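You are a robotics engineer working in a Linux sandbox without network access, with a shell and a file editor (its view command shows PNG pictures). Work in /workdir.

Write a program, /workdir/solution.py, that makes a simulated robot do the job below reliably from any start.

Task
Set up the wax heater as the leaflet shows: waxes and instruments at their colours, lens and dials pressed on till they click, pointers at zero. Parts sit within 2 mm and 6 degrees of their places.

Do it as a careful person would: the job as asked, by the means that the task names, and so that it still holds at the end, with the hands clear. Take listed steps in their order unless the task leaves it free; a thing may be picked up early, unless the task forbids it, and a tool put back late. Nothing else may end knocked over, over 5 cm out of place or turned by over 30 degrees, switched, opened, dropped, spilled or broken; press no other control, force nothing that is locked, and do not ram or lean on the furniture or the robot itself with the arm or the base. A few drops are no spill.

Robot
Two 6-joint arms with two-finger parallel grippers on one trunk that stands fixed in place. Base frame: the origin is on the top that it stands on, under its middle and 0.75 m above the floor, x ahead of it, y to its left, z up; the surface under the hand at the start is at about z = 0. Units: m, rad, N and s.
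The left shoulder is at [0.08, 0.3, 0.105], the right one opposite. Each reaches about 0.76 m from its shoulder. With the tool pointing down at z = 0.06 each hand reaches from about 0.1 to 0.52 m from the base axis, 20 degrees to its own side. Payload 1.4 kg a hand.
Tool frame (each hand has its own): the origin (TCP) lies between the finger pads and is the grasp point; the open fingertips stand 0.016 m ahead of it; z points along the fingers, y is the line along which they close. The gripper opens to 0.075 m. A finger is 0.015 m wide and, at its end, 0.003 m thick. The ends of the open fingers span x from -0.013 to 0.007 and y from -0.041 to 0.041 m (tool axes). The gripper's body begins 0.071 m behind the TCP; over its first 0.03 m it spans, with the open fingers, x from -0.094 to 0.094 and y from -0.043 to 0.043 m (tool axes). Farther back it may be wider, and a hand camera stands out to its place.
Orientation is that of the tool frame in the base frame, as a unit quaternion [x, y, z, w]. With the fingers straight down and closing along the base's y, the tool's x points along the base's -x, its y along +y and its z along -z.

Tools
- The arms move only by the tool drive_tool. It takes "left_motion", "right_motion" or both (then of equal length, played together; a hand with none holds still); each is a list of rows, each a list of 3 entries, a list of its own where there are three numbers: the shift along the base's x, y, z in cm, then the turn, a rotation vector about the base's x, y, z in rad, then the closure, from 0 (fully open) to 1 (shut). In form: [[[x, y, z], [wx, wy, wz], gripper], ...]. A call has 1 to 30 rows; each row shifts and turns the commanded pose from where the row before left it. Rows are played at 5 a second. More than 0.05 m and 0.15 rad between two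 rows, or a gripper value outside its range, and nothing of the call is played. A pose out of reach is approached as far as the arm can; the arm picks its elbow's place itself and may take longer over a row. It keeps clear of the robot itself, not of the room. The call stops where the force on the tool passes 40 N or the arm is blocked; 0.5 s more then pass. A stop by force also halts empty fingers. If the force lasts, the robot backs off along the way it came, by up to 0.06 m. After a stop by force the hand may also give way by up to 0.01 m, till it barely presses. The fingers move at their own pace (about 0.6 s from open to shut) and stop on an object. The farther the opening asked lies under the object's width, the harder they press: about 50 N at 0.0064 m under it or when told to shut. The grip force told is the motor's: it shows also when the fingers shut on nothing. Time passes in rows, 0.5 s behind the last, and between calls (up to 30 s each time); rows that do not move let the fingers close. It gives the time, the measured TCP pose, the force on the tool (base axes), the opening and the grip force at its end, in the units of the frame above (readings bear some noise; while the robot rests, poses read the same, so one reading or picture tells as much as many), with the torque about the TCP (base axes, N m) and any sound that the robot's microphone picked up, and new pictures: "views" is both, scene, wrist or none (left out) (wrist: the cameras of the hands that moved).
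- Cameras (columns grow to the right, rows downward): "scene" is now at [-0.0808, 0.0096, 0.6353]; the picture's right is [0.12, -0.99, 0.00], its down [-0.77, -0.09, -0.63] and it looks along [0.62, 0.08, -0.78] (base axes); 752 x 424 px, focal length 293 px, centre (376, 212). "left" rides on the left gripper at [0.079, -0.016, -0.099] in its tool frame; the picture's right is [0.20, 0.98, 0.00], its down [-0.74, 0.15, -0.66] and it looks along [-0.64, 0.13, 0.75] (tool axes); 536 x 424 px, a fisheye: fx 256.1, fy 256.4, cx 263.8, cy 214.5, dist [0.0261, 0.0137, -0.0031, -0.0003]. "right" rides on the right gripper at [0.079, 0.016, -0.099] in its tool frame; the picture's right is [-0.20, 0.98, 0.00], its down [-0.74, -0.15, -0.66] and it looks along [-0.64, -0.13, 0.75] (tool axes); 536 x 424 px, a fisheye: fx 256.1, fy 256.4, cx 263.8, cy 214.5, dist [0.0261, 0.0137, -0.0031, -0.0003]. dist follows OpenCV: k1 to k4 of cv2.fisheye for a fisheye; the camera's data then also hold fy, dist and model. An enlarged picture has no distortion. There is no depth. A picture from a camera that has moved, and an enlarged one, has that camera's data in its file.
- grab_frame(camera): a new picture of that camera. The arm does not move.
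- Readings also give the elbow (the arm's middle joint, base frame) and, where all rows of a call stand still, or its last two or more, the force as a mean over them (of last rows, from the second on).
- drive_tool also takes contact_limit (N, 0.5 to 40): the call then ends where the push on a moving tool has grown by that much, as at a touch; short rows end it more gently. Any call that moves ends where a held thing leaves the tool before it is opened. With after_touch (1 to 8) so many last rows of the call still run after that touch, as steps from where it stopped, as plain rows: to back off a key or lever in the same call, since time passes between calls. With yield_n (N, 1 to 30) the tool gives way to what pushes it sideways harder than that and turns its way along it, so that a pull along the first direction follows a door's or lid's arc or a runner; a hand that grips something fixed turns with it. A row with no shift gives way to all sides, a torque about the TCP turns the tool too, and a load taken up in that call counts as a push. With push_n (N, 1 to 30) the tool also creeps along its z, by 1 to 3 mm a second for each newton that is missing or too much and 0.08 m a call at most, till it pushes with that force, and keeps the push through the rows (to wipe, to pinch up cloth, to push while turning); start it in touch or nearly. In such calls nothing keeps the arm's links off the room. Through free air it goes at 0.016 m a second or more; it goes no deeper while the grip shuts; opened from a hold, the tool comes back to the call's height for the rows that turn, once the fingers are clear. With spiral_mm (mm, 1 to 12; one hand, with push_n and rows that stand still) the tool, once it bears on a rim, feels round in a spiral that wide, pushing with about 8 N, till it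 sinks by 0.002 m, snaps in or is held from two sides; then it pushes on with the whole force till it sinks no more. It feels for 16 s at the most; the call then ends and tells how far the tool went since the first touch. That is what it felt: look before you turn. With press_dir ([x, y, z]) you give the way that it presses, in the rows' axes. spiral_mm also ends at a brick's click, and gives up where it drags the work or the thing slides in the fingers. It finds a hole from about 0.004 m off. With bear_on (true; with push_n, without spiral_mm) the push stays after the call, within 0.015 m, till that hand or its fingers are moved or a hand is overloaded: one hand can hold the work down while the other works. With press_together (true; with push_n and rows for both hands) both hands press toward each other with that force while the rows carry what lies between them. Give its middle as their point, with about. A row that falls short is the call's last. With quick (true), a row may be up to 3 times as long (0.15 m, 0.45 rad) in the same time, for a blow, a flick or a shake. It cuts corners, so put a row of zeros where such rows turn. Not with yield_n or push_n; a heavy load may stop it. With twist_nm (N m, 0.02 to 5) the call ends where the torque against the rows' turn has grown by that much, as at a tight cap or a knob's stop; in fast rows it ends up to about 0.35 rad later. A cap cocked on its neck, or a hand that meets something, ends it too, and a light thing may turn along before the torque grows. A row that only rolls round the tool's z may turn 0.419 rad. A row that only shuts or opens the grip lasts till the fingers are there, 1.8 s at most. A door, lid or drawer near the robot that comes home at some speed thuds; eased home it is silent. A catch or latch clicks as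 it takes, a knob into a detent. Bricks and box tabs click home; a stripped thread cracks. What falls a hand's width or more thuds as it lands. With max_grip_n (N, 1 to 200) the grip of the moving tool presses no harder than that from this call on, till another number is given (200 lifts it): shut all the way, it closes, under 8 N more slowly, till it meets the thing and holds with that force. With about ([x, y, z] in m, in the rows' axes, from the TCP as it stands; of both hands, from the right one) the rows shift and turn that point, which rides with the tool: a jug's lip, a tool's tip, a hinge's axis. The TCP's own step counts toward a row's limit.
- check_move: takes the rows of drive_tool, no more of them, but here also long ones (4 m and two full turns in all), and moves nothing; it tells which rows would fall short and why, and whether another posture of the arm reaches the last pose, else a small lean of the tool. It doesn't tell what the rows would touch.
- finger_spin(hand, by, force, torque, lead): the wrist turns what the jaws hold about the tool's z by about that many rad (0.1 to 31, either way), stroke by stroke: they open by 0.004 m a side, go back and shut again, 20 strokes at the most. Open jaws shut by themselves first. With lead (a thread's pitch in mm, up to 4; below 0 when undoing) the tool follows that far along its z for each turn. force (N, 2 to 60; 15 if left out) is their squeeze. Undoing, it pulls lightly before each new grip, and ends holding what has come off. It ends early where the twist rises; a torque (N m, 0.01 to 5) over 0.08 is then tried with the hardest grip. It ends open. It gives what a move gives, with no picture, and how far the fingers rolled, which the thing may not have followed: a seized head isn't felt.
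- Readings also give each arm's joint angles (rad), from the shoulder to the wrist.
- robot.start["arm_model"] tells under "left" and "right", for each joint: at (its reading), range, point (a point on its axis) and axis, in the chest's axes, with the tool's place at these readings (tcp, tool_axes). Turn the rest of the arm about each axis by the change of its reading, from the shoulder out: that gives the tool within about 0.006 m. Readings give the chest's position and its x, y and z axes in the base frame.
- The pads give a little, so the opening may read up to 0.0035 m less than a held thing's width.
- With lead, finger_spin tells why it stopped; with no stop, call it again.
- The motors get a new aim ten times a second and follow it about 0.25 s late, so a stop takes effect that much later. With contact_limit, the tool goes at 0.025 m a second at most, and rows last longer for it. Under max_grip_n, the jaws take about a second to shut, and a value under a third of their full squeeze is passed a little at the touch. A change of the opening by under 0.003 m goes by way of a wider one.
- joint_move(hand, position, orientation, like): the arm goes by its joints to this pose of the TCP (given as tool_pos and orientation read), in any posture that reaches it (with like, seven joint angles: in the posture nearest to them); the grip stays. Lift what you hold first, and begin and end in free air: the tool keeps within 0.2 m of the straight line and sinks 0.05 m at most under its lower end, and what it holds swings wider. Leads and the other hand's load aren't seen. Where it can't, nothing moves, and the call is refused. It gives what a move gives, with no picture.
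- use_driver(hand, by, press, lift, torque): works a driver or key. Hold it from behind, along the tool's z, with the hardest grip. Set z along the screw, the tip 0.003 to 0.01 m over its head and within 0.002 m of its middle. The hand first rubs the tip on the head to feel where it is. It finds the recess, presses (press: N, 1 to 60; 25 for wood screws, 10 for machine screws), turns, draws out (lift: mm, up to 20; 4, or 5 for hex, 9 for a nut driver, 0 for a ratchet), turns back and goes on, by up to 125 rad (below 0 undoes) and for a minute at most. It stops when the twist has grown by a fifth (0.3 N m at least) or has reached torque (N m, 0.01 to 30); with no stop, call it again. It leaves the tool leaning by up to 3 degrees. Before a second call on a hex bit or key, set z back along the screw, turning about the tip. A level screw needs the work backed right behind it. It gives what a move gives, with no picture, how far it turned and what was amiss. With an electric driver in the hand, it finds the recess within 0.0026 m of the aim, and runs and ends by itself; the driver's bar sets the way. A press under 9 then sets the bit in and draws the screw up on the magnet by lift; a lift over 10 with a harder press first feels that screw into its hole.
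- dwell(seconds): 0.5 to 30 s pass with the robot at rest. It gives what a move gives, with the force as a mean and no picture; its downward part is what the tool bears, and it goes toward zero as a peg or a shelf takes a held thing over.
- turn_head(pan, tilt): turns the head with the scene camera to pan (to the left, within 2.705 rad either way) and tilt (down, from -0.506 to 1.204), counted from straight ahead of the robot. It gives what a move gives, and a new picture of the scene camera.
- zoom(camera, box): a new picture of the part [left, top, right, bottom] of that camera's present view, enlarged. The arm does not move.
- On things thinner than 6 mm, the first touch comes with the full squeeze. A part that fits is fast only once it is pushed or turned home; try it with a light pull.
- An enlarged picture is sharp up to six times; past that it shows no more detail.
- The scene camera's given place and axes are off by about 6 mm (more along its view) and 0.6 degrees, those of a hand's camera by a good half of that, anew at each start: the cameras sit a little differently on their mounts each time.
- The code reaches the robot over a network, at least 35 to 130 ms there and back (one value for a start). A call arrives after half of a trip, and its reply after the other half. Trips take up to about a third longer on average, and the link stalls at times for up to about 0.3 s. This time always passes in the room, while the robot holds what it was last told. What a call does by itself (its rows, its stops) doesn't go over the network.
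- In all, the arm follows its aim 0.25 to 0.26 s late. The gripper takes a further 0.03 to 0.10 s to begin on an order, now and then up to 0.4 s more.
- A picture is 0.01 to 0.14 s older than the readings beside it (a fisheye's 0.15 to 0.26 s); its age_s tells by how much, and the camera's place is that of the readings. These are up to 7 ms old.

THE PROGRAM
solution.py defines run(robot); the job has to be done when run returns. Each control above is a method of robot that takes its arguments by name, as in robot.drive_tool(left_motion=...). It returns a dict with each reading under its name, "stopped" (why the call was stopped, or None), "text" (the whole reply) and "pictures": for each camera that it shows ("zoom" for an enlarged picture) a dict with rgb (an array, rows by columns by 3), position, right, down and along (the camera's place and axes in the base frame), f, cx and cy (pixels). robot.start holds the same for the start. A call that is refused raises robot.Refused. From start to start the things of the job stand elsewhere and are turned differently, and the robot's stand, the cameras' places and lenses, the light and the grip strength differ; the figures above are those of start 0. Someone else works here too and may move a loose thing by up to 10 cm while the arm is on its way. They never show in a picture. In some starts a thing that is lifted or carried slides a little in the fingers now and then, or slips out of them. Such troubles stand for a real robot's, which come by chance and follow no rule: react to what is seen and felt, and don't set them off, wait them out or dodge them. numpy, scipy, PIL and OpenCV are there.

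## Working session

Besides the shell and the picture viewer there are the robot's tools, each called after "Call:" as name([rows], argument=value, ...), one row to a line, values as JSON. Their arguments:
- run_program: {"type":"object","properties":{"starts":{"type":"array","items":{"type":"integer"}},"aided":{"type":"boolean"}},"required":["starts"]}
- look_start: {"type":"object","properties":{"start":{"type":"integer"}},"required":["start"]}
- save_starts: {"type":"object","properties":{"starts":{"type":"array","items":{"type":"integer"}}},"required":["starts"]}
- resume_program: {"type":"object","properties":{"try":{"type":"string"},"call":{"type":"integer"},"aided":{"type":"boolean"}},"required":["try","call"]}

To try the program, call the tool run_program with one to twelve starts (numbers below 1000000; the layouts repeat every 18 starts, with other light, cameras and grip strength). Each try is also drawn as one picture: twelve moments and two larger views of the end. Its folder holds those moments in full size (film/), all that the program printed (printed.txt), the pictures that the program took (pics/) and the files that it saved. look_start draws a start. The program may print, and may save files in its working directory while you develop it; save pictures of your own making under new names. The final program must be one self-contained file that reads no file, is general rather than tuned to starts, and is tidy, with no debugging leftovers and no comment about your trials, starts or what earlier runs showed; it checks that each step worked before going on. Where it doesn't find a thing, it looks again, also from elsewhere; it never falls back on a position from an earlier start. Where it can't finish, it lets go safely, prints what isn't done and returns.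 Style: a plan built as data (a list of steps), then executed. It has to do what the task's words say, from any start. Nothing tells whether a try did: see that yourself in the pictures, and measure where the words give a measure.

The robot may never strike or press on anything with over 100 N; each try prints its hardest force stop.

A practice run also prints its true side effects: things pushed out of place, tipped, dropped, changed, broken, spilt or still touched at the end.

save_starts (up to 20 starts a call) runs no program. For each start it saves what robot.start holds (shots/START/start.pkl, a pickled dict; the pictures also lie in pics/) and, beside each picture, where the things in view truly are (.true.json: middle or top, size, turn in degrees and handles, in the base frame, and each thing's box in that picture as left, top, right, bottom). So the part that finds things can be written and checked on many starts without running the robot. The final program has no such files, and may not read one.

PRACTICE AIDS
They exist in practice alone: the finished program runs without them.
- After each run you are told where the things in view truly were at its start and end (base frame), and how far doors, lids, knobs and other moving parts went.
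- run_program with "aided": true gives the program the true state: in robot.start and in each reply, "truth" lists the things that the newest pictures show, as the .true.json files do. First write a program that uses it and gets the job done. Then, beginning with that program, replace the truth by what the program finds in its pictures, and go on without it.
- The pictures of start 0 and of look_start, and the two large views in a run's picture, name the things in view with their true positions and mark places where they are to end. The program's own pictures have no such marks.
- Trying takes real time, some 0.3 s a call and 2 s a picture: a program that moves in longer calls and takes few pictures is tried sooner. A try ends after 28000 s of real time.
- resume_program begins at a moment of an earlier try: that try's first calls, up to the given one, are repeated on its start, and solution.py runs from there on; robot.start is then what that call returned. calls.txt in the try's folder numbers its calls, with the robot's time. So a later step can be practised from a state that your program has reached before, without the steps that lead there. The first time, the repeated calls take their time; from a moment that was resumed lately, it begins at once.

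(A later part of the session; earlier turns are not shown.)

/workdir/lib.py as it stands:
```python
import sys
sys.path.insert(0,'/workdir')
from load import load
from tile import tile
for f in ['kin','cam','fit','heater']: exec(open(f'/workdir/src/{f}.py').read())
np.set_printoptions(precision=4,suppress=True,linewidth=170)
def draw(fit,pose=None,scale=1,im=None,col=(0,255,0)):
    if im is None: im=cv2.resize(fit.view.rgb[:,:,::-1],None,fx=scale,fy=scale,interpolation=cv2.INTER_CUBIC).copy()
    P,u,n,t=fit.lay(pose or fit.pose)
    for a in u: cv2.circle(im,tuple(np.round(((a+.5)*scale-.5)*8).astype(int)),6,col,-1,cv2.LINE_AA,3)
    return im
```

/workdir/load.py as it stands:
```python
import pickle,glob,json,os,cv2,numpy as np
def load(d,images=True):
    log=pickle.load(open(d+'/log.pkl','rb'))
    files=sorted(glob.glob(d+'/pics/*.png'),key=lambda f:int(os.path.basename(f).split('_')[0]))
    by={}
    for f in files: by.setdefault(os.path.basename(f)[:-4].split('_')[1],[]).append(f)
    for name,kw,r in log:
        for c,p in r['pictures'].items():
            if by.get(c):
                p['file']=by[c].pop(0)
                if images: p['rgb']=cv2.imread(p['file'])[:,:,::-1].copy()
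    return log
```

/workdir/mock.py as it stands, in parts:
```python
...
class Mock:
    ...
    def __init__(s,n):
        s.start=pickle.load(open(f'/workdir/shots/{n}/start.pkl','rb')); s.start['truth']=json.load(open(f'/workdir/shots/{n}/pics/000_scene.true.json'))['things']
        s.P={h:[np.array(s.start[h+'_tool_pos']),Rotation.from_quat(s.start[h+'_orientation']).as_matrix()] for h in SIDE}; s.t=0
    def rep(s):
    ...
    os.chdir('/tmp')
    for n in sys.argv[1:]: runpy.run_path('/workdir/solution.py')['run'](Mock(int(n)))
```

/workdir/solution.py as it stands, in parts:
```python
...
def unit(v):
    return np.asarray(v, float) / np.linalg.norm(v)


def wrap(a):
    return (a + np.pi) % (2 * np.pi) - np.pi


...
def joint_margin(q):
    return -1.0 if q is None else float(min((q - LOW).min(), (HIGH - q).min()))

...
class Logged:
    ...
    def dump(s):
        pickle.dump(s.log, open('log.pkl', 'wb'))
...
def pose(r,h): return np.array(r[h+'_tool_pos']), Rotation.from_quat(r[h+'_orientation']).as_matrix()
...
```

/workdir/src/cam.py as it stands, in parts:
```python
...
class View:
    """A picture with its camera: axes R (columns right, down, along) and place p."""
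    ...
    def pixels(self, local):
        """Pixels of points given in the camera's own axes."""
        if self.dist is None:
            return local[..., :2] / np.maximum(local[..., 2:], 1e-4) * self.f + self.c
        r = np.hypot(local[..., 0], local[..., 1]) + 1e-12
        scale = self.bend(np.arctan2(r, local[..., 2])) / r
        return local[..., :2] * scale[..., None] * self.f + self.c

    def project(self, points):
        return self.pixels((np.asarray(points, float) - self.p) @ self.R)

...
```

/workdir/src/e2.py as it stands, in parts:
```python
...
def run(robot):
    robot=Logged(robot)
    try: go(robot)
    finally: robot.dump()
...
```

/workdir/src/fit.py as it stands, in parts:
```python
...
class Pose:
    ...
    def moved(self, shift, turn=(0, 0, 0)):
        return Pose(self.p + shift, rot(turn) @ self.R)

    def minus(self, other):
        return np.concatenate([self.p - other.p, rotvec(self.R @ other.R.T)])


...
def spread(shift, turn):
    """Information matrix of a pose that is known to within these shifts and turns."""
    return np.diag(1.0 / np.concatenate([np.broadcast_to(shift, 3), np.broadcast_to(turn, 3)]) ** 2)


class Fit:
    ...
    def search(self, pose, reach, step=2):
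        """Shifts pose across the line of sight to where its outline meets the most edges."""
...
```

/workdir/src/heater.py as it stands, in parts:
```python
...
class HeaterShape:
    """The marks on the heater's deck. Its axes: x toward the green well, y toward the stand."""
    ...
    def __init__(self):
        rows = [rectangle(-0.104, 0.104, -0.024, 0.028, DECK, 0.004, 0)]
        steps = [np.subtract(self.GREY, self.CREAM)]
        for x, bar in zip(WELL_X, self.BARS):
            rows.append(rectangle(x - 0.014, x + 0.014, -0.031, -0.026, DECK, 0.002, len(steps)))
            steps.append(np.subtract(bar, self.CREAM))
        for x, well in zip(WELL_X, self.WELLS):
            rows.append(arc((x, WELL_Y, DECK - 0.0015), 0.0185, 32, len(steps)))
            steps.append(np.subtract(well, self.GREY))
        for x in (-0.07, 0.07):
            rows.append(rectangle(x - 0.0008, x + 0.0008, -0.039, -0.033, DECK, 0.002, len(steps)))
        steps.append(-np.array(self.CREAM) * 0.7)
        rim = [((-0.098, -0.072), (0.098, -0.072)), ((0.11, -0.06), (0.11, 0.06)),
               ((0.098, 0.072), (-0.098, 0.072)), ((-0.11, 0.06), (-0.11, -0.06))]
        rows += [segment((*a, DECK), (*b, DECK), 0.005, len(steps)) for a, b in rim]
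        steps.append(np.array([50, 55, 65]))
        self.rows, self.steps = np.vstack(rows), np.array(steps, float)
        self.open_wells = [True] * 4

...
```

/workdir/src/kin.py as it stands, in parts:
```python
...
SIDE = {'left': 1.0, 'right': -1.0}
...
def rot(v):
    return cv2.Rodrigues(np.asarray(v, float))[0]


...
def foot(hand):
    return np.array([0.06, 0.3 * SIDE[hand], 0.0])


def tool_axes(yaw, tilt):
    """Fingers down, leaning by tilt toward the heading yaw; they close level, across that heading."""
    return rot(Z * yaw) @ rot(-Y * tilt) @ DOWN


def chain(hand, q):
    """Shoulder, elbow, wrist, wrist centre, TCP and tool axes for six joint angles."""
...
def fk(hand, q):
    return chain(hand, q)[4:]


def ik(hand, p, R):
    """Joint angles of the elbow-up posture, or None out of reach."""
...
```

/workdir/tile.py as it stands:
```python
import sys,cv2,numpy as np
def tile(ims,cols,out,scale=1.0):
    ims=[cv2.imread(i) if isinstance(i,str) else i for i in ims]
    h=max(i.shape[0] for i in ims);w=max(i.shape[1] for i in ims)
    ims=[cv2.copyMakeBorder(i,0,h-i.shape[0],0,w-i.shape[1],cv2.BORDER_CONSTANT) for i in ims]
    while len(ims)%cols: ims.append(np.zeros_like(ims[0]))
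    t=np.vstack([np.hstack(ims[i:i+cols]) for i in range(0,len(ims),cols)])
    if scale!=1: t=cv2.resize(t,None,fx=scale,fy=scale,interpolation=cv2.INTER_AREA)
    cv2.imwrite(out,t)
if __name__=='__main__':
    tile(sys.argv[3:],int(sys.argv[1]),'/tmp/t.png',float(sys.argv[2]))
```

```bash
cd /workdir; sed -i 's/rectangle(-0.104, 0.104, -0.024, 0.028, DECK/rectangle(-0.10385, 0.10385, -0.0239, 0.0278, DECK/; s/DECK - 0.0015), 0.0185/DECK - 0.0019), 0.0186/; s/x - 0.0008, x + 0.0008, -0.039, -0.033/x - 0.00075, x + 0.00075, -0.0389, -0.0329/' src/heater.py
sed -i 's/if s==3: print/if 0: print/' /dev/null
cat > /tmp/x.py <<'EOF'
from lib import *
import pickle
from scipy.optimize import least_squares
S=HeaterShape()
def axes(hand,q):
    sh,el,wr,ce,p,R=chain(hand,q); s=SIDE[hand]
    R0=rot(-s*Z*q[0]); a=R0[:,1]; R3=R0@rot(Y*(q[1]+q[2]+q[3]-np.pi))
    return np.array([foot(hand),sh,el,wr,ce,ce]),np.array([-s*Z,a,a,a,s*R3[:,0],-s*R[:,2]]),p,R
def torque(hand,q):
    P,A,p,R=axes(hand,q)
    cs=[((P[1]+P[2])/2,1.4,1),((P[2]+P[3])/2,1.0,2),((P[3]+P[4])/2,0.45,3),(P[4],0.4,4),(P[4]+R[:,2]*0.06,0.6,5)]
    return np.array([sum(m*9.81*np.cross(c-P[j],-Z)@A[j] for c,m,k in cs if k>=j) for j in range(6)])
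for s in (0,3,11,13):
    log=load(f'runs/005_start{s}')
    H=[t for t in log[0][2]['truth'] if t['name']=='wax heater'][0]
    T=Pose([*H['centre'][:2],0],rot(Z*np.radians(H['yaw'])))
    obs=[];last=prev=None
    for i,(n,k,r) in enumerate(log):
        if 'left_tool_pos' in r: prev,last=last,r
        if n=='grab_frame':
            h=k['camera'];v=View(r['pictures'][h]); F=Fit(v,S)
            F.run(F.search(T,int(v.f[0]*0.14),2),spread(0.02,0.1),v.f[0]*0.04)
            q=np.delete(last[h+'_joint angles'],2); dq=q-np.delete(prev[h+'_joint angles'],2)
            obs.append((h,q,Pose(v.p,v.R),F.pose,F.score,np.tanh(dq/0.02),torque(h,q),np.linalg.cholesky(F.info).T))
    def res(x,mode,raw=False):
        Tt=T.moved([x[0],x[1],x[3]],Z*x[2]); o=[]
        for h,q,C,Fp,sc,sg,tq,L in obs:
            y=x[4:34] if h=='left' else x[34:]
            A=Pose(*fk(h,q)); B=Pose(*fk(h,q+y[:6]+y[12:18]*tq*(mode>0)+y[18:24]*sg*(mode>1)))
            Ct=B@Pose(y[6:9],rot(y[9:12]))@A.inv@C
            pred=C@Ct.inv@Tt
            e=Fp.minus(pred)
            if raw: e=(Tt@Fp.inv@A).minus(Tt@pred.inv@A); o.append(np.r_[e[:3]*1000,np.degrees(e[3:])])
            else: o.append(np.linalg.cholesky(np.linalg.inv(np.linalg.inv(L.T@L)*4+np.linalg.inv(spread(0.0004,0.002)))).T@e)
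        if raw: return np.array(o)
        sig=np.r_[[.0004,.0004,.006,.001],np.tile(np.r_[[.05]*6,[.003]*3,[.005]*3,[.01,.003,.003,.03,.03,.03],[.005]*6,[1]*6],2)]
        return np.r_[np.concatenate(o),x/sig]
    for mode in (0,1,2):
        x=least_squares(res,np.zeros(64),args=(mode,),x_scale=0.01,loss='soft_l1',max_nfev=8).x; e=res(x,mode,True)
        print(s,mode,'rms',np.round(np.sqrt((e**2).mean(0)),2),'max',np.round(abs(e).max(0),2))
    for y in (x[4:34],x[34:]): print('   off',np.round(np.degrees(y[:6]),2),'cam',np.round(y[6:9]*1e3,1),np.round(np.degrees(y[9:12]),2),'flex',np.round(np.degrees(y[12:18]),2),'lash',np.round(np.degrees(y[18:24]),2))
    print('  ',x[:4])
EOF
python3 - < /tmp/x.py
```

```text
0 0 rms [0.7  1.42 1.48 0.43 0.36 0.31] max [1.82 3.8  3.48 0.79 0.84 0.62]
0 1 rms [2.55 4.06 2.42 1.52 0.66 1.33] max [5.69 6.97 5.39 1.92 1.46 1.98]
0 2 rms [2.62 4.17 2.31 1.5  0.66 1.32] max [5.46 7.35 5.3  1.9  1.46 1.96]
   off [-0.   -0.04 -0.01 -0.01 -0.27  0.23] cam [ 0.8 -4.5 -1.6] [ 0.14 -0.03 -0.22] flex [-0.    0.   -0.03 -0.01 -0.    0.  ] lash [-0.01 -0.03  0.03 -0.07 -0.01  0.02]
   off [-0.22  0.06  0.05  0.04  0.25  0.12] cam [-1.  -3.3  1.2] [0.16 0.06 0.12] flex [-0.    0.02  0.18  0.04  0.   -0.  ] lash [-0.02 -0.    0.06  0.09  0.01 -0.  ]
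   [-0.0007  0.0041 -0.0017  0.    ]
3 0 rms [2.33 2.2  3.78 0.64 1.21 0.22] max [4.5  6.06 7.73 1.57 1.75 0.5 ]
3 1 rms [3.87 2.63 5.24 0.95 2.02 0.27] max [6.49 8.13 8.67 1.94 3.07 0.54]
3 2 rms [3.99 2.79 5.16 0.93 1.99 0.27] max [6.66 8.47 8.55 1.82 3.01 0.48]
   off [ 0.33 -0.13 -0.11 -0.07  0.01 -0.21] cam [ 4.3 -5.3 -5.8] [-0.05 -0.1   0.22] flex [-0.    0.15 -0.36 -0.05  0.   -0.  ] lash [ 0.02 -0.06 -0.14 -0.12 -0.02 -0.01]
   off [-0.06  0.13  0.16  0.21  0.12 -0.27] cam [-3.  -9.8 -2.9] [ 0.01  0.21 -0.24] flex [-0.   -0.04  0.69  0.15  0.   -0.  ] lash [-0.04  0.07  0.12  0.14  0.04  0.04]
   [-0.0007  0.0037 -0.0012 -0.0051]
11 0 rms [3.08 2.25 3.47 2.03 0.6  0.53] max [8.24 4.61 7.17 2.97 1.19 0.89]
11 1 rms [2.27 3.32 2.9  1.8  0.51 1.3 ] max [5.86 7.2  5.57 2.58 1.24 1.99]
11 2 rms [2.24 3.29 2.86 1.78 0.51 1.29] max [5.75 7.05 5.71 2.57 1.24 1.94]
   off [-0.25  0.06  0.11  0.12  0.23 -0.02] cam [0.7 9.2 0.2] [-0.11  0.09  0.  ] flex [ 0.    0.    0.49  0.05 -0.   -0.  ] lash [-0.01  0.    0.04  0.07  0.01 -0.  ]
   off [ 0.04  0.02  0.09  0.14  0.04 -0.16] cam [ 2.3 -3.9 -3.4] [ 0.01  0.09 -0.15] flex [ 0.   -0.12  0.39  0.07 -0.   -0.  ] lash [-0.03 -0.02  0.01  0.05  0.03  0.01]
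   [-0.0056 -0.0017 -0.002  -0.0017]
13 0 rms [1.55 1.8  1.77 0.73 0.66 0.25] max [3.6  3.74 4.3  1.28 1.28 0.78]
13 1 rms [2.46 2.57 2.65 1.22 1.49 0.5 ] max [4.3  5.05 4.94 2.   2.5  0.86]
13 2 rms [2.36 2.56 2.8  1.23 1.43 0.5 ] max [4.36 5.01 5.05 2.02 2.37 0.86]
   off [-0.    0.04  0.04  0.05  0.12 -0.13] cam [-0.4  2.  -0.5] [-0.06  0.04  0.13] flex [ 0.    0.01  0.17  0.05 -0.    0.  ] lash [-0.04 -0.01  0.02  0.03  0.04 -0.01]
   off [ 0.13 -0.04 -0.05 -0.05  0.03 -0.11] cam [ 0.9  1.  -1.2] [ 0.03 -0.04 -0.11] flex [ 0.    0.12 -0.19 -0.03  0.    0.  ] lash [ 0.02 -0.01 -0.04 -0.08 -0.01 -0.  ]
   [-0.0003 -0.0016 -0.     -0.0006]sed: couldn't edit /dev/null: not a regular file
```

```bash
cd /workdir; python3 - <<'EOF'
import re
s=open('/tmp/x.py').read()
a=s.index("    for mode in (0,1,2):")
s=s[:a]+'''    for mode in (0,1,2):
        x=np.zeros(64)
        for it in range(4):
            r0=res(x,mode); J=np.stack([(res(x+e*1e-6,mode)-r0)/1e-6 for e in np.eye(64)],1); x=x-np.linalg.lstsq(J,r0,rcond=None)[0]
        e=res(x,mode,True)
        print(s,mode,'rms',np.round(np.sqrt((e**2).mean(0)),2),'max',np.round(abs(e).max(0),2))
'''+s[s.index("    for y in (x[4:34]"):]
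open('/tmp/x.py','w').write(s)
EOF
python3 - < /tmp/x.py
```

```text
0 0 rms [0.78 0.92 1.27 0.2  0.43 0.16] max [1.8  2.7  3.43 0.42 0.95 0.32]
0 1 rms [0.77 0.98 0.81 0.2  0.36 0.17] max [1.55 2.86 1.93 0.32 0.77 0.38]
0 2 rms [0.6  0.83 0.83 0.19 0.28 0.15] max [1.31 2.37 1.98 0.36 0.59 0.37]
   off [-0.32 -1.15  1.13 -1.44 -2.28  1.07] cam [ 0.3 -1.1 -2.5] [-0.26  0.11 -0.  ] flex [ 0.    0.06  0.03  0.19 -0.55  0.  ] lash [-0.17 -0.04 -0.03 -0.03 -0.18 -0.1 ]
   off [-0.16  0.76  0.43  0.87  1.52  1.37] cam [-1.3 -0.1 -1.8] [ 0.49 -0.04  0.01] flex [-0.    0.03 -0.06  0.5   1.66  0.  ] lash [ 0.12 -0.05 -0.03 -0.    0.35  0.2 ]
   [-0.0001 -0.0003  0.0025 -0.0008]
3 0 rms [0.94 1.28 4.05 0.46 0.69 0.27] max [ 2.39  3.32 13.6   0.87  1.32  0.62]
3 1 rms [0.9  1.44 2.53 0.29 0.41 0.17] max [2.61 4.05 9.52 0.87 0.96 0.43]
3 2 rms [0.72 1.4  2.6  0.28 0.39 0.19] max [1.83 3.61 9.79 0.81 0.84 0.42]
   off [ 2.22 -3.62  2.94 -4.27  1.44 -0.57] cam [ 2.1 -0.6 -6.4] [-0.18  0.26  0.01] flex [ 0.    0.18 -0.01  0.33 -1.77 -0.  ] lash [-0.14 -0.12 -0.11 -0.06 -0.22 -0.19]
   off [-1.88  3.18 -2.5   5.55 -0.26 -1.29] cam [-1.8 -0.4 -2.6] [ 0.2  -0.13 -0.01] flex [ 0.   -0.04 -0.02  0.69  4.68  0.  ] lash [0.25 0.03 0.09 0.02 0.37 0.43]
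   [-0.0003 -0.0005 -0.0223 -0.0007]
11 0 rms [0.86 0.94 2.16 0.16 0.48 0.18] max [1.86 2.89 8.77 0.33 0.93 0.33]
11 1 rms [0.97 0.82 1.76 0.18 0.41 0.17] max [2.64 1.3  6.91 0.58 0.9  0.31]
11 2 rms [0.93 0.84 1.78 0.19 0.39 0.19] max [2.22 1.33 7.05 0.52 0.99 0.37]
   off [-0.22  3.18 -2.25  4.93  2.33  0.26] cam [-3.6  4.5  4.5] [ 0.19 -0.36 -0.03] flex [ 0.   -0.07 -0.1   0.28  0.23 -0.  ] lash [-0.05  0.01  0.03 -0.01 -0.15  0.09]
   off [-0.05  1.56 -1.22  1.92 -0.03 -2.77] cam [ 1.  -3.3 -2.7] [-0.18  0.05 -0.  ] flex [ 0.   -0.03  0.09  0.15  1.4  -0.  ] lash [-0.01 -0.02 -0.01  0.03  0.12  0.06]
   [-0.0014  0.0002  0.0085  0.0001]
13 0 rms [1.2  1.11 1.6  0.27 0.42 0.29] max [3.29 2.4  3.99 0.62 0.8  0.81]
13 1 rms [1.15 1.17 1.13 0.28 0.3  0.3 ] max [3.11 3.26 2.68 0.67 0.63 0.9 ]
13 2 rms [1.19 1.04 1.14 0.27 0.3  0.31] max [3.57 2.41 2.75 0.69 0.75 0.77]
   off [ 0.06  1.03 -0.8   1.38  1.24 -0.92] cam [-2.2 -2.1 -0.6] [-0.26 -0.31  0.02] flex [ 0.   -0.01  0.06  0.6   1.09 -0.  ] lash [-0.06 -0.05 -0.04 -0.06 -0.11  0.08]
   off [ 1.09 -2.05  1.68 -2.74  0.94 -0.57] cam [ 1.  -0.2  1.6] [ 0.2  0.3 -0. ] flex [-0.    0.1   0.04  0.27 -1.46  0.  ] lash [-0.09 -0.04 -0.03 -0.03 -0.1  -0.15]
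   [ 0.0002  0.0003  0.0048 -0.0003]
```

```bash
cd /workdir; python3 - <<'EOF'
s=open('/tmp/x.py').read()
s=s.replace("y[12:18]*tq*(mode>0)+y[18:24]*sg*(mode>1))","y[12:18]*tq*(mode>1)+y[18:24]*sg*(mode>2)+y[24:30]*(q-[.5,.3,1.4,1.2,1.57,0]))").replace("[.005]*6,[1]*6","[.005]*6,[.05]*6").replace("for mode in (0,1,2)","for mode in (1,2,3)")
s=s.replace("np.round(np.degrees(y[18:24]),2))","np.round(np.degrees(y[18:24]),2),'gain',np.round(y[24:30],3))")
s=s.replace("obs.append(","(F.score<0.4) and print('low',i,F.score); obs.append(")
s+="    if s==3: print(np.round(e,1))\n"
open('/tmp/x.py','w').write(s)
EOF
python3 - < /tmp/x.py
```

```text
0 1 rms [0.85 0.78 0.95 0.19 0.36 0.16] max [2.17 2.07 2.55 0.34 0.72 0.37]
0 2 rms [0.76 0.87 0.89 0.19 0.35 0.16] max [1.57 2.84 2.44 0.3  0.74 0.35]
0 3 rms [0.61 0.7  0.85 0.18 0.28 0.16] max [1.42 2.03 2.37 0.38 0.6  0.33]
   off [-0.4  -0.54  0.92 -0.76 -2.22  1.09] cam [-0.4 -1.1 -0.9] [-0.22 -0.1  -0.  ] flex [-0.   -0.02 -0.01  0.04 -0.02  0.  ] lash [-0.16 -0.03 -0.02 -0.02 -0.15 -0.06] gain [ 0.01   0.01  -0.003 -0.009 -0.006  0.002]
   off [ 0.03  1.32 -0.42  1.55  1.52  1.36] cam [-0.2  0.  -0.1] [ 0.5  -0.06  0.01] flex [-0.   -0.01 -0.07  0.4   0.05 -0.  ] lash [ 0.07 -0.06 -0.05 -0.    0.32 -0.02] gain [-0.008  0.004  0.004 -0.012 -0.017  0.006]
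   [-0.0001 -0.0001  0.0029 -0.0004]
3 1 rms [0.66 0.95 2.84 0.31 0.42 0.19] max [ 1.76  2.49 10.35  0.95  0.94  0.54]
3 2 rms [0.56 0.95 2.77 0.28 0.38 0.17] max [ 1.41  2.2  10.08  0.85  0.79  0.51]
3 3 rms [0.51 0.89 2.61 0.25 0.35 0.17] max [1.25 2.26 9.51 0.71 0.82 0.51]
   off [ 1.87 -1.38  2.58 -2.7   1.5  -0.54] cam [ 0.9 -0.9 -2.7] [-0.14 -0.18  0.01] flex [ 0.   -0.12 -0.12 -0.15  0.07  0.  ] lash [-0.09 -0.01  0.02 -0.02 -0.12  0.04] gain [ 0.024  0.035 -0.02  -0.016 -0.004  0.002]
   off [-1.54  2.46 -3.33  5.85 -0.3  -1.36] cam [-0.1 -0.1 -1.5] [ 0.25 -0.01 -0.01] flex [ 0.    0.09 -0.01  0.69  0.19 -0.  ] lash [0.14 0.   0.03 0.   0.28 0.02] gain [-0.023 -0.022  0.008 -0.009 -0.039  0.005]
   [-0.0003 -0.0001 -0.0219 -0.0001]
[[-0.3 -0.2  3.1  0.2  0.4  0.2]
 [-0.5 -0.8  0.4  0.2  0.2 -0. ]
 [ 0.4  0.4  0.5  0.   0.2  0.2]
 [ 0.6 -0.2  0.4  0.2  0.2  0.1]
 [-0.5 -1.7 -1.4  0.3 -0.4  0.5]
 [-0.  -0.9  0.4  0.1  0.2  0.1]
 [-0.7 -0.2 -0.1 -0.  -0.2 -0.1]
 [-0.9 -0.2 -0.6  0.  -0.4 -0. ]
 [-0.5  0.   0.3 -0.  -0.2 -0. ]
 [ 0.3  0.4  0.  -0.  -0.1  0. ]
 [-0.5  0.3 -0.3  0.  -0.4  0.1]
 [-0.2 -1.3  6.6  0.6  0.7 -0. ]
 [ 0.2 -0.4 -3.7  0.5 -0.4 -0.1]
 [ 0.1 -0.8  1.1  0.1  0.3 -0. ]
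 [-0.1 -0.6 -0.6 -0.2 -0.1  0.2]
 [-0.  -0.2  0.8 -0.2 -0.   0.2]
 [-0.7  2.3 -0.2 -0.2 -0.4 -0.3]
 [ 0.  -0.7  0.8  0.2  0.4 -0.2]
 [-0.4 -0.1  0.  -0.1 -0.3  0.1]
 [ 0.6 -0.2  0.1 -0.1  0.1  0. ]
 [-0.3 -0.1  0.1 -0.1 -0.3  0.1]
 [-1.2  0.  -0.5 -0.1 -0.2  0.3]
 [-0.2  1.8 -0.2 -0.1 -0.3  0.1]
 [ 0.6  1.6 -9.5  0.7 -0.8 -0.2]]
11 1 rms [0.99 0.79 2.01 0.22 0.43 0.2 ] max [2.31 1.35 8.34 0.65 0.98 0.44]
11 2 rms [0.81 0.88 1.96 0.19 0.39 0.19] max [1.75 2.55 8.04 0.54 0.85 0.37]
11 3 rms [0.75 0.85 1.94 0.19 0.36 0.19] max [1.59 2.28 8.09 0.48 0.92 0.36]
   off [ 0.1   2.38 -2.16  3.81  2.35  0.19] cam [-2.1  5.   1. ] [ 0.21 -0.11 -0.04] flex [ 0.    0.07 -0.    0.73 -0.14  0.  ] lash [-0.11 -0.1  -0.11 -0.07 -0.22  0.03] gain [-0.015 -0.008  0.022  0.01   0.015 -0.007]
   off [-0.03  0.94 -1.23  2.09 -0.06 -2.76] cam [ 1.3 -3.2 -1.3] [-0.14  0.07 -0.01] flex [-0.    0.05  0.05  0.13  0.02 -0.  ] lash [-0.01 -0.01 -0.    0.03  0.12 -0.01] gain [-0.006 -0.015 -0.003 -0.005 -0.014  0.002]
   [-0.0011  0.0001  0.0072 -0.0003]
13 1 rms [1.39 0.95 1.15 0.27 0.32 0.31] max [4.65 2.26 2.71 0.64 0.73 0.9 ]
13 2 rms [1.23 1.05 1.17 0.29 0.31 0.31] max [3.76 2.7  2.81 0.7  0.65 0.91]
13 3 rms [1.19 1.04 1.16 0.27 0.31 0.31] max [3.65 2.56 2.85 0.73 0.73 0.81]
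   off [ 0.25  0.57 -1.13  1.49  1.22 -0.91] cam [-1.2 -2.1 -0.1] [-0.27 -0.19  0.02] flex [-0.    0.07  0.05  0.58  0.02  0.  ] lash [-0.09 -0.06 -0.06 -0.07 -0.14  0.04] gain [-0.011 -0.012  0.001 -0.004 -0.006 -0.004]
   off [ 0.88 -1.38  1.7  -2.05  0.97 -0.54] cam [-0.9 -0.3  2.6] [ 0.18 -0.09 -0.  ] flex [-0.    0.    0.01  0.17  0.04 -0.  ] lash [-0.06 -0.01  0.   -0.03 -0.05 -0.03] gain [ 0.021  0.013 -0.007 -0.005 -0.002  0.004]
   [0.0001 0.     0.0049 0.0001]
```

```bash
cd /workdir
python3 - <<'EOF'
from lib import *
log=load('runs/003_start0',False)
p=np.array([0.34,0.14,0.15]);R=tool_axes(-0.5,np.radians(25))
prev=None
for n,k,r in log[5:56]:
    if n!='drive_tool': continue
    p=p+np.array(k['left_motion'][0][0])/100
    qc=ik('left',p,R); q=np.delete(r['left_joint angles'],2)
    if prev is not None: print(np.round((qc-prev[0])*1e3).astype(int),np.round((q-prev[1])*1e3).astype(int),np.round((qc-q)*1e3).astype(int))
    prev=qc,q
EOF
```

```text
[0 0 0 0 0 0] [0 0 2 0 0 0] [ 1 -8  5 -1  6  3]
[-3  7 -6  0 -1 -3] [-3  0 -2  0 -1  0] [ 1 -1  1 -1  5  0]
[-3  7 -6  0 -1 -3] [ 0  3 -5  2  0  0] [-3  2 -1 -3  4 -3]
[-3  7 -6  0 -1 -3] [ -2   9 -11   0   0  -2] [-4  0  4 -3  2 -4]
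[-3  7 -6  0 -1 -3] [-4  7 -7  0  0 -4] [-3 -1  4 -4  1 -3]
[-3  7 -7  0 -1 -3] [-3  4  0  0  0 -3] [-3  2 -2 -4  0 -3]
[-3  7 -7  0 -1 -3] [ -4  10 -10   0   0  -2] [-3 -1  1 -4 -2 -4]
[ 3 -7  7  0  1  3] [ 0 -2  0  0  0  0] [ 1 -6  8 -4  0 -1]
[ 3 -7  7  0  1  3] [ 4 -5  9  0  0  0] [ 0 -8  5 -4  1  2]
[ 3 -7  6  0  1  3] [ 0 -9 10 -2  0  0] [ 3 -5  2 -1  2  5]
[ 3 -7  6  0  1  3] [ 3 -7  5  0  1  4] [ 3 -5  3 -1  3  4]
[ 3 -7  6  0  1  3] [ 4 -7  6  0  0  1] [ 3 -4  4 -1  4  6]
[ 3 -7  6  0  1  3] [ 2 -5  6  0  2  2] [ 4 -6  4 -1  4  7]
[ 3 -7  6  0  1  3] [  5 -10   6   0   2   5] [ 3 -2  4  0  3  5]
[ 3 -7  6  0  1  3] [ 3 -6  7  0  2  4] [ 3 -3  3  0  3  4]
[-3  7 -6  0 -1 -3] [-1  0 -2  0 -2  0] [ 1  4 -1  0  3  1]
[-3  7 -6  0 -1 -3] [-2  4 -4  0  0  0] [-1  6 -3 -1  2 -2]
[-6 -4  4  0 -3 -5] [-4  0  0  0  0 -5] [-3  2  1 -1 -1 -2]
[-6 -4  4  0 -3 -5] [-3  0  0  0  0 -2] [-6 -1  4  0 -3 -6]
[-6 -4  3  0 -3 -5] [-5  0  2  0  0 -5] [-7 -5  6  0 -6 -6]
[-6 -4  3  0 -3 -6] [-9 -4  4  0 -4 -9] [-4 -5  5  0 -4 -3]
[-6 -4  3  0 -3 -6] [-7 -3  5  0 -1 -5] [-3 -5  3  0 -6 -3]
[-6 -4  3  0 -3 -6] [-5 -5  0  0 -4 -5] [-4 -4  7  0 -5 -4]
[ 6  4 -3  0  3  6] [1 1 0 0 2 0] [ 1 -1  3  0 -4  2]
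[ 6  4 -3  0  3  6] [2 0 0 0 0 1] [ 5  2  0  0 -1  6]
[ 6  4 -3  0  3  6] [5 0 0 0 0 6] [ 6  6 -3  0  1  6]
[ 6  4 -3  0  3  5] [7 4 0 0 2 5] [ 5  6 -7  0  2  6]
[ 6  4 -4  0  3  5] [7 2 0 0 1 7] [  4   7 -10  -1   3   5]
[ 6  4 -4  0  3  5] [ 6  7 -5  0  2  3] [ 4  4 -9 -1  4  7]
[ 6  4 -4  0  3  5] [ 8  1 -2  0  4  9] [  2   7 -11  -1   2   4]
[ 6  4 -4  0  2  5] [ 6  7 -9  2  1  5] [ 2  4 -5 -3  4  4]
[-6 -4  4  0 -2 -5] [-4  0  0 -2  0 -2] [ 0  0 -2 -1  1  1]
[-6 -4  4  0 -3 -5] [-2  0  0  0 -1 -1] [-4 -4  2 -1  0 -4]
[ 0  1 -8  8  0  0] [ 4  0 -2  4  1  0] [-8 -3 -4  3 -1 -4]
[ 0  1 -9  8  0  0] [-5  0 -8  7  0 -2] [-3 -3 -5  4 -1 -2]
[ 0  1 -9  8  0  0] [ 0  0 -5  7  0  0] [-3 -2 -9  5 -1 -2]
[ 0  1 -9  8  0  0] [ 0  0 -7  7  0  0] [ -3  -1 -10   6  -1  -2]
[ 0  1 -9  8  0  0] [  0   0 -11   7   0   0] [-3 -1 -8  7 -1 -2]
[ 0  1 -9  8  0  0] [ 0  0 -7  7  0  0] [ -3   0 -10   8  -1  -2]
[ 0 -1  9 -8  0  0] [-2  0  0  0  0  0] [-1 -1 -1  0 -1 -2]
[ 0 -1  9 -8  0  0] [ 0 -1  7 -4  0  0] [-1  0  1 -4 -1 -2]
[ 0 -1  9 -8  0  0] [ 0  1  5 -7  0  0] [-1 -2  4 -5 -1 -2]
[ 0 -1  9 -8  0  0] [ 3  0 13 -7  0  0] [-4 -3  0 -6 -1 -2]
[ 0 -1  9 -8  0  0] [-1  0  5 -9  0  0] [-3 -3  4 -5 -1 -2]
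[ 0 -1  8 -8  0  0] [-2  0  8 -8 -1  0] [-1 -4  4 -5  0 -2]
[ 0  0  8 -8  0  0] [ 2 -1 13 -7  1  0] [-3 -3 -1 -6 -1 -2]
[ 0  0  8 -8  0  0] [-2  0  3 -7 -1 -2] [-1 -4  5 -7  0  0]
[ 0  0 -8  8  0  0] [3 0 0 0 1 2] [-4 -3 -4  1 -1 -2]
[ 0  0 -8  8  0  0] [-1  0 -5  3  0 -2] [-3 -3 -7  6 -1  0]
```

```bash
cd /workdir
cat > src/arm.py <<'EOF'


# ---------------------------------------------------------------- the arms
OPENING = 0.075


def joint_axes(hand, q):
    """A point on each joint's axis, and the axes."""
    shoulder, elbow, wrist, centre, _, R = chain(hand, q)
    s = SIDE[hand]
    turned = rot(-s * Z * q[0])
    a = turned[:, 1]
    roll = turned @ rot(Y * (q[1] + q[2] + q[3] - np.pi))[:, 0]
    return np.array([foot(hand), shoulder, elbow, wrist, centre, centre]), np.array([-s * Z, a, a, a, s * roll, -s * R[:, 2]])


def jacobian(hand, q, point):
    P, A = joint_axes(hand, q)
    return np.vstack([np.cross(A, point - P).T, A.T])


class Arm:
    """One arm. Its joints' zeros and its camera's seat are estimated from what the camera sees."""

    def __init__(self, link, hand):
        self.link, self.hand = link, hand
        self.zero = np.zeros(6)
        self.command = self.read()
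        self.closure = 0.0
        view = View(link.last['pictures'][hand])
        self.given_mount = self.read().inv @ Pose(view.p, view.R)
        self.mount = self.given_mount
        self.mount_prior = (self.given_mount, spread(0.003, 0.005))
        self.sightings = []

    def reading(self, name):
        return self.link.last[f'{self.hand}_{name}']

    def read(self):
        return Pose(self.reading('tool_pos'), Rotation.from_quat(self.reading('orientation')).as_matrix())

    def motors(self, read=None):
        read = read or self.read()
        q = ik(self.hand, read.p, read.R)
        return np.delete(self.reading('joint angles'), 2) if q is None else q

    def tool(self, read=None):
        """Where the tool truly is."""
        return Pose(*fk(self.hand, self.motors(read) + self.zero))

    def solve(self, pose, margin=0.03):
        """The motor angles that truly put the tool at pose, or None."""
        q = ik(self.hand, pose.p, pose.R)
        return None if q is None or joint_margin(q - self.zero) < margin else q - self.zero

    def rows(self, path, closure, pace):
        """Rows from the present command along a path of motor angles; pace is the longest step."""
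        out, q = [], self.motors(self.command)
        for goal in path:
            probe = [Pose(*fk(self.hand, q + (goal - q) * t)) for t in np.linspace(0, 1, 7)]
            steps = np.array([b.minus(a) for a, b in zip(probe, probe[1:])])
            need = np.maximum(np.linalg.norm(steps[:, :3], axis=1) / pace, np.linalg.norm(steps[:, 3:], axis=1) / 0.13)
            n = max(1, int(np.ceil(need.max() * 6)))
            out += [Pose(*fk(self.hand, q + (goal - q) * k / n)) for k in range(1, n + 1)]
            q = goal
        steps = [b.minus(a) for a, b in zip([self.command] + out, out)]
        return [[(d[:3] * 100).tolist(), d[3:].tolist(), closure] for d in steps], out[-1]

    def follow(self, path, closure=None, pace=0.04, rest=0, **options):
        """Drives along a path of motor angles; tells why it was stopped, if it was."""
        return self.link.drive({self: path}, closure, pace, rest, **options)

    def picture(self, point=None, radius=None):
        """A view of the hand's camera at its true place: the whole, or enlarged around a ball."""
        if point is None:
            view = View(self.link.call('grab_frame', camera=self.hand)['pictures'][self.hand])
        else:
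            whole = View(self.link.start['pictures'][self.hand])
            local = (self.tool() @ self.mount).inv @ point
            view = self.link.zoom(self.hand, whole, local, radius)
        view.read = Pose(view.p, view.R) @ self.given_mount.inv
        self.place(view)
        return view

    def place(self, view):
        view.tool = self.tool(view.read)
        eye = view.tool @ self.mount
        view.p, view.R = eye.p, eye.R

    def learn(self, view, eye, info):
        """Takes in that the camera stood at eye when it took view, and estimates zeros and seat anew."""
        self.sightings.append((self.motors(view.read), eye, np.linalg.inv(np.linalg.inv(info) + np.linalg.inv(spread(0.001, 0.004)))))
        seat, seat_info = self.mount_prior
        for _ in range(4):
            H = np.zeros((12, 12))
            H[:6, :6], H[6:, 6:] = np.eye(6) / 0.05 ** 2, seat_info
            g = -H @ np.concatenate([self.zero, self.mount.minus(seat)])
            for q, eye, weight in self.sightings:
                tool = Pose(*fk(self.hand, q + self.zero))
                camera = tool @ self.mount
                J = np.hstack([jacobian(self.hand, q + self.zero, camera.p), np.kron(np.eye(2), tool.R)])
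                miss = eye.minus(camera)
                weight = weight / (1 + (miss @ weight @ miss / 30 if len(self.sightings) > 3 else 0))
                H += J.T @ weight @ J
                g += J.T @ weight @ miss
            d = np.linalg.solve(H, g)
            self.zero, self.mount = self.zero + d[:6], self.mount.moved(d[6:9], d[9:])


class Link:
    """The robot's controls, with the newest readings."""

    def __init__(self, robot):
        self.robot, self.start, self.last = robot, robot.start, dict(robot.start)

    def call(self, name, **arguments):
        reply = getattr(self.robot, name)(**arguments)
        if 'left_tool_pos' in reply:
            self.last = reply
        return reply

    def drive(self, paths, closure=None, pace=0.04, rest=0, **options):
        rows, ends = {}, {}
        for arm, path in paths.items():
            arm.closure = arm.closure if closure is None else float(closure)
            rows[arm], ends[arm] = arm.rows(path, arm.closure, pace)
        n = max(len(r) for r in rows.values()) + rest
        for arm in rows:
            rows[arm] += [[[0, 0, 0], [0, 0, 0], arm.closure]] * (n - len(rows[arm]))
        for i in range(0, n, 30):
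            reply = self.call('drive_tool', **{arm.hand + '_motion': r[i:i + 30] for arm, r in rows.items()}, **options)
            if reply['stopped']:
                for arm in rows:
                    arm.command = arm.read()
                return reply['stopped']
        for arm in rows:
            arm.command = ends[arm]
        return None

    def zoom(self, camera, whole, local, radius):
        """An enlarged view around a ball given in the camera's own axes."""
        half = np.tan(np.arcsin(min(0.85, radius / np.linalg.norm(local))))
        across = unit(np.cross(Y, local))
        ring = unit(local) + half * np.array([across, -across, np.cross(unit(local), across), np.cross(across, unit(local))])
        px = whole.pixels(ring) + 0.5
        size = whole.rgb.shape[1::-1]
        low, high = np.clip(px.min(0), 0, np.subtract(size, 20)), np.clip(px.max(0), 20, size)
        box = [float(v) for v in (*low, *np.maximum(high, low + 20))]
        return View(self.call('zoom', camera=camera, box=box)['pictures']['zoom'])


def eye_from(view, fit, known):
    """Where the camera stood, with its information matrix, if the fitted thing truly is at known."""
    fix = known @ fit.pose.inv
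    eye = fix @ Pose(view.p, view.R)
    lever = np.eye(6)
    lever[:3, 3:] = np.cross(known.p - eye.p, np.eye(3))
    return eye, lever.T @ fit.info @ lever
EOF
python3 - <<'EOF'
import numpy as np
a=np.array([1.,2,3]);w=np.array([.3,-.2,.5])
print(np.cross(a,np.eye(3))@w,np.cross(w,a))
EOF
cat > src/e3.py <<'EOF'
np.set_printoptions(precision=4,suppress=True,linewidth=150)
OUT=open('out.txt','w')
def say(*a): print(*a,file=OUT,flush=True)
def run(robot):
    robot=Logged(robot)
    try: go(robot)
    finally: robot.dump()
def polar(h,r,az,z,tilt,yaw=0):
    return Pose(foot(h)+[r*np.cos(az),r*np.sin(az),z],tool_axes(az+yaw,np.radians(tilt)))
def azr(h,p):
    d=np.array(p)-foot(h); return np.arctan2(d[1],d[0]),np.hypot(d[0],d[1])
def setup(robot):
    L=Link(robot); A={h:Arm(L,h) for h in SIDE}
    H=[t for t in robot.start['truth'] if t['name']=='wax heater'][0]
    T=Pose([*H['centre'][:2],0],rot(Z*np.radians(H['yaw'])))
    L.drive({a:[a.solve(polar(h,0.3,azr(h,a.tool().p)[0],0.2,25)),a.solve(polar(h,0.25,0,0.28,45))] for h,a in A.items()})
    S=HeaterShape()
    for h,a in A.items():
        az,r=azr(h,T.p)
        for i,(rr,z,t,yaw) in enumerate([(r-0.17,0.17,10,0),(r-0.05,0.15,25,0.5),(r-0.05,0.12,25,-0.5),(r-0.16,0.12,30,0)]):
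            a.follow([a.solve(polar(h,min(rr,0.46),az,z,t,yaw))],rest=1)
            v=a.picture(T@[0,0,DECK],0.11); F=Fit(v,S)
            F.run(F.search(T,int(v.f[0]*(0.14 if i==0 else 0.05)),4),spread(0.02,0.1),v.f[0]*0.04)
            a.learn(v,*eye_from(v,F,T)); say(h,F.score,F.pose.minus(T),np.degrees(a.zero),a.mount.minus(a.given_mount))
        a.follow([a.solve(polar(h,0.25,0,0.28,45))])
    return L,A,T
def line(a,goal,n=4):
    s=Pose(*fk(a.hand,a.motors(a.command)+a.zero)); d=goal.minus(s)
    return [a.solve(s.moved(d[:3]*k/n,d[3:]*k/n),0) for k in range(1,n+1)]
def settle(a,goal,tol=0.001,n=4):
    for i in range(n):
        e=goal.minus(a.tool())
        if np.linalg.norm(e[:3])<tol: break
        a.follow([a.motors(a.command)+0.8*(a.solve(goal,0)-a.motors())])
def go(robot):
    L,A,T=setup(robot)
    tr={}
    for n,k,r in robot.log:
        for t in r.get('truth',[]): tr[(t['name'],tuple(t['centre']))]=t
    sc=View(L.call('turn_head',pan=0.0,tilt=0.9)['pictures']['scene'])
    def sz(p,rad): return L.zoom('scene',sc,(p-sc.p)@sc.R,rad)
    for p in ([0.28,-0.2,0],[0.25,-0.4,0],[0.3,0.4,0]):
        sz(np.array(p),0.06)
        for t in robot.log[-1][2].get('truth',[]): tr[(t['name'],tuple(t['centre']))]=t
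    for t in tr.values(): say(t)
    a=A['left']
    for c in (0,0.35,0.65,1.0):
        a.follow([a.motors(a.command)],closure=c,rest=3); a.picture(a.tool()@[0,0,-0.01],0.055); say('open',c,a.reading('grip_width'))
    for c,yaw in ((0,0),(0,-1.0),(0,1.2),(0.6,0.3)):
        a.follow([a.solve(polar('left',0.33,-0.75,0.27,45,yaw))],closure=c,rest=1); sz(a.tool()@[0,0,-0.06],0.11); say('side',robot.n)
    a.follow([a.solve(polar('left',0.25,0,0.28,45))],closure=0)
    for name,h,dz in [('clear pot lid','left',0.006),('blue wax plug','left',0.008),('steel wax pot','left',0.012),('dial','right',0.004),('lens','right',0.004),('orange waxing','right',0.0),('stand','right',0.008)]:
        a=A[h]; c=[t for t in tr.values() if name in t['name'] and t['tilt']==0 and 0.2<azr(h,t['centre'])[1]<0.5]
        if not c: continue
        t=c[0]; p=np.array(t['centre'])+Z*dz; az,r=azr(h,p)
        yaw=az if name!='stand' else az+wrap(2*(np.radians(t['yaw'])-az))/2
        R=tool_axes(yaw,np.radians(20)); G=Pose(p+R[:,2]*-0.008,R); up=G.moved(Z*0.07)
        a.follow([a.solve(polar(h,0.3,az,0.2,25)),a.solve(up)],closure=0.2,rest=1); a.picture(p,0.035)
        a.follow(line(a,G.moved(Z*0.02)),pace=0.02); settle(a,G.moved(Z*0.02)); a.picture(p,0.035)
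        a.follow(line(a,G),pace=0.01); settle(a,G); a.picture(p,0.035)
        a.follow([a.motors(a.command)],closure=1,rest=2,max_grip_n=20); say(name,robot.n,a.reading('grip_width'),a.reading('grip_force'),a.tool().minus(G))
        a.follow(line(a,up),pace=0.02,rest=1); a.picture(a.tool()@[0,0,0.015],0.035 if name not in('stand','orange waxing') else 0.06)
        best=None
        rng=np.random.default_rng(0)
        for i in range(3000):
            q=np.array([rng.uniform(.3,1.0),rng.uniform(-.3,.5),rng.uniform(1,2),rng.uniform(-1.2,0),rng.uniform(.3,2.8),rng.uniform(-1.5,1.5)])
            P=Pose(*fk(h,q)); ax=-(P.R@G.R.T@Z); d=sc.p-P.p
            if P.p[2]>0.25 and np.linalg.norm(d)>0.35 and abs((sc.project(P.p)-[376,212])/[330,170]).max()<1 and P.p[1]*SIDE[h]>-0.05:
                s=abs(np.arccos(ax@unit(d))-0.7)+np.linalg.norm(d)
                if best is None or s<best[0]: best=s,q
        mid=a.solve(polar(h,0.25,az*0.5,0.28,45))
        a.follow([mid,best[1]],rest=1); sz(a.tool()@[0,0,0.015],0.035 if name not in('stand','orange waxing') else 0.07); say('shown',robot.n)
        a.follow([mid,a.solve(up)]); settle(a,up); a.follow(line(a,G.moved(Z*0.002)),pace=0.01)
        a.follow([a.motors(a.command)],closure=0.2,rest=2); a.follow(line(a,up),pace=0.03)
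        a.follow([a.solve(polar(h,0.3,az,0.2,25))])
        if name in('steel wax pot',): a.follow([a.solve(polar(h,0.25,0,0.28,45))])
    for p,r in (([0.333,0.45,0.013],0.03),([0.52,0.376,0.013],0.03)):
        a=A['left'];az,rr=azr('left',p)
        a.follow([a.solve(polar('left',rr-0.03,az,0.07,20))],rest=1); a.picture(np.array(p),0.03)
EOF
cat > mk.sh <<'EOF'
cd /workdir; cat $(for f in "$@"; do echo src/$f.py; done) > solution.py
EOF
sh mk.sh kin cam fit heater arm dev e3; python3 mock.py 3 2>&1 | tail -5
```

```text
[-1.6 -0.4  0.8] [-1.6 -0.4  0.8]
                           ~~~~~~~~^^^^^^^^^^^^^^^^^^^^^^^^^
  File "/workdir/solution.py", line 379, in rows
    probe = [Pose(*fk(self.hand, q + (goal - q) * t)) for t in np.linspace(0, 1, 7)]
                                      ~~~~~^~~
TypeError: unsupported operand type(s) for -: 'NoneType' and 'float'
```

```bash
cd /workdir; sed -i "s|for n in sys.argv\[1:\]: runpy.run_path('/workdir/solution.py')\['run'\](Mock(int(n)))|for n in sys.argv[1:]:\n        g=runpy.run_path('/workdir/solution.py'); g['Arm'].learn=lambda *a:None; g['run'](Mock(int(n)))|" mock.py;  python3 mock.py 3 2>&1 | tail -12; tail -8 /tmp/out.txt
```

```text
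    a.follow([a.solve(polar('left',0.33,-0.75,0.27,45,yaw))],closure=c,rest=1); sz(a.tool()@[0,0,-0.06],0.11); say('side',robot.n)
    ~~~~~~~~^^^^^^^^^^^^^^^^^^^^^^^^^^^^^^^^^^^^^^^^^^^^^^^^^^^^^^^^^^^^^^^^^^
  File "/workdir/solution.py", line 390, in follow
    return self.link.drive({self: path}, closure, pace, rest, **options)
           ~~~~~~~~~~~~~~~^^^^^^^^^^^^^^^^^^^^^^^^^^^^^^^^^^^^^^^^^^^^^^
  File "/workdir/solution.py", line 445, in drive
    rows[arm], ends[arm] = arm.rows(path, arm.closure, pace)
                           ~~~~~~~~^^^^^^^^^^^^^^^^^^^^^^^^^
  File "/workdir/solution.py", line 379, in rows
    probe = [Pose(*fk(self.hand, q + (goal - q) * t)) for t in np.linspace(0, 1, 7)]
                                      ~~~~~^~~
TypeError: unsupported operand type(s) for -: 'NoneType' and 'float'
{'name': 'purple waxing instrument', 'centre': [0.432, -0.326, 0.062], 'size': [0.009, 0.009, 0.108], 'yaw': -91.0, 'tilt': 0, 'foot_top_z': [0.008, 0.116], 'box': [502, 215, 515, 236]}
{'name': 'teal waxing instrument', 'centre': [0.434, -0.186, 0.062], 'size': [0.009, 0.009, 0.108], 'yaw': -91.0, 'tilt': 0, 'foot_top_z': [0.008, 0.116], 'box': [454, 211, 463, 233]}
{'name': 'heater dial', 'centre': [0.246, -0.213, 0.016], 'size': [0.026, 0.026, 0.016], 'yaw': -23.0, 'tilt': 0, 'foot_top_z': [0.008, 0.025], 'box': [468, 286, 479, 298]}
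open 0 0.075
open 0.35 0.075
open 0.65 0.075
open 1.0 0.075
side 33
```

```bash
cd /workdir; sed -i "s/polar('left',0.33,-0.75,0.27,45,yaw)/polar('left',0.33,-0.75,0.27 if yaw==0 else 0.15,45 if yaw==0 else 20,yaw)/" src/e3.py; sh mk.sh kin cam fit heater arm dev e3; python3 mock.py 3 2>&1 | tail -12; tail -8 /tmp/out.txt
```

```text
steel wax pot 79 0.075 0.1 [ 0. -0. -0. -0. -0.  0.]
shown 83
dial 96 0.075 0.1 [-0. -0. -0.  0. -0.  0.]
shown 100
orange waxing 112 0.075 0.1 [-0.  0. -0. -0. -0.  0.]
shown 116
stand 128 0.075 0.1 [-0.  0.  0. -0. -0.  0.]
shown 132
```

Call:
run_program(starts=[3], aided=true)

```text
start 3: the program ran to its end; ended at 268 s after 187 calls; force stops 0; side effects: none; picture: runs/006_start3/film.png
truly, at the start (base frame, m): wax heater middle [0.385, 0.008, 0.028], turned -92.0 degrees; red wax plug middle [0.52, 0.376, 0.013], turned 85.0 degrees; steel wax pot middle [0.436, 0.47, 0.019], turned 139.0 degrees; pink wax plug middle [0.333, 0.45, 0.013], turned 179.0 degrees; clear pot lid middle [0.245, -0.004, 0.012], turned 98.0 degrees; steel wax pot middle [0.277, 0.32, 0.027], turned -165.0 degrees; blue wax plug middle [0.545, 0.296, 0.013], turned 61.0 degrees; clear pot lid middle [0.254, 0.1, 0.012], turned 145.0 degrees; steel wax pot middle [0.179, 0.13, 0.019], turned 151.0 degrees; green wax plug middle [0.339, 0.231, 0.021], turned 28.0 degrees; clear pot lid middle [0.371, 0.367, 0.02], turned 69.0 degrees; instrument stand middle [0.38, -0.437, 0.015], turned 3.0 degrees; orange waxing instrument middle [0.433, -0.256, 0.062], turned -91.0 degrees; purple waxing instrument middle [0.432, -0.326, 0.062], turned -91.0 degrees; teal waxing instrument middle [0.434, -0.186, 0.062], turned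 -91.0 degrees; heater dial middle [0.246, -0.213, 0.016], turned -23.0 degrees
truly, at the end (base frame, m): wax heater middle [0.385, 0.008, 0.028], turned -92.0 degrees; red wax plug middle [0.52, 0.376, 0.013], turned 85.0 degrees; steel wax pot middle [0.434, 0.459, 0.019], turned 152.0 degrees; pink wax plug middle [0.265, 0.461, 0.014], turned 29.0 degrees; clear pot lid middle [0.243, -0.006, 0.012], turned 98.0 degrees; steel wax pot middle [0.277, 0.32, 0.027], turned -165.0 degrees; blue wax plug middle [0.547, 0.31, 0.013], turned 56.0 degrees; clear pot lid middle [0.254, 0.1, 0.012], turned 145.0 degrees; steel wax pot middle [0.179, 0.13, 0.019], turned 151.0 degrees; green wax plug middle [0.339, 0.231, 0.021], turned 28.0 degrees; clear pot lid middle [0.371, 0.367, 0.02], turned 69.0 degrees; instrument stand middle [0.383, -0.422, 0.015], turned 4.0 degrees; orange waxing instrument middle [0.508, -0.203, 0.005], turned -16.0 degrees; purple waxing instrument middle [0.443, -0.321, 0.062], turned -87.0 degrees; teal waxing instrument middle [0.436, -0.182, 0.062], turned -87.0 degrees; heater dial middle [0.218, -0.227, 0.016], turned -142.0 degrees
```

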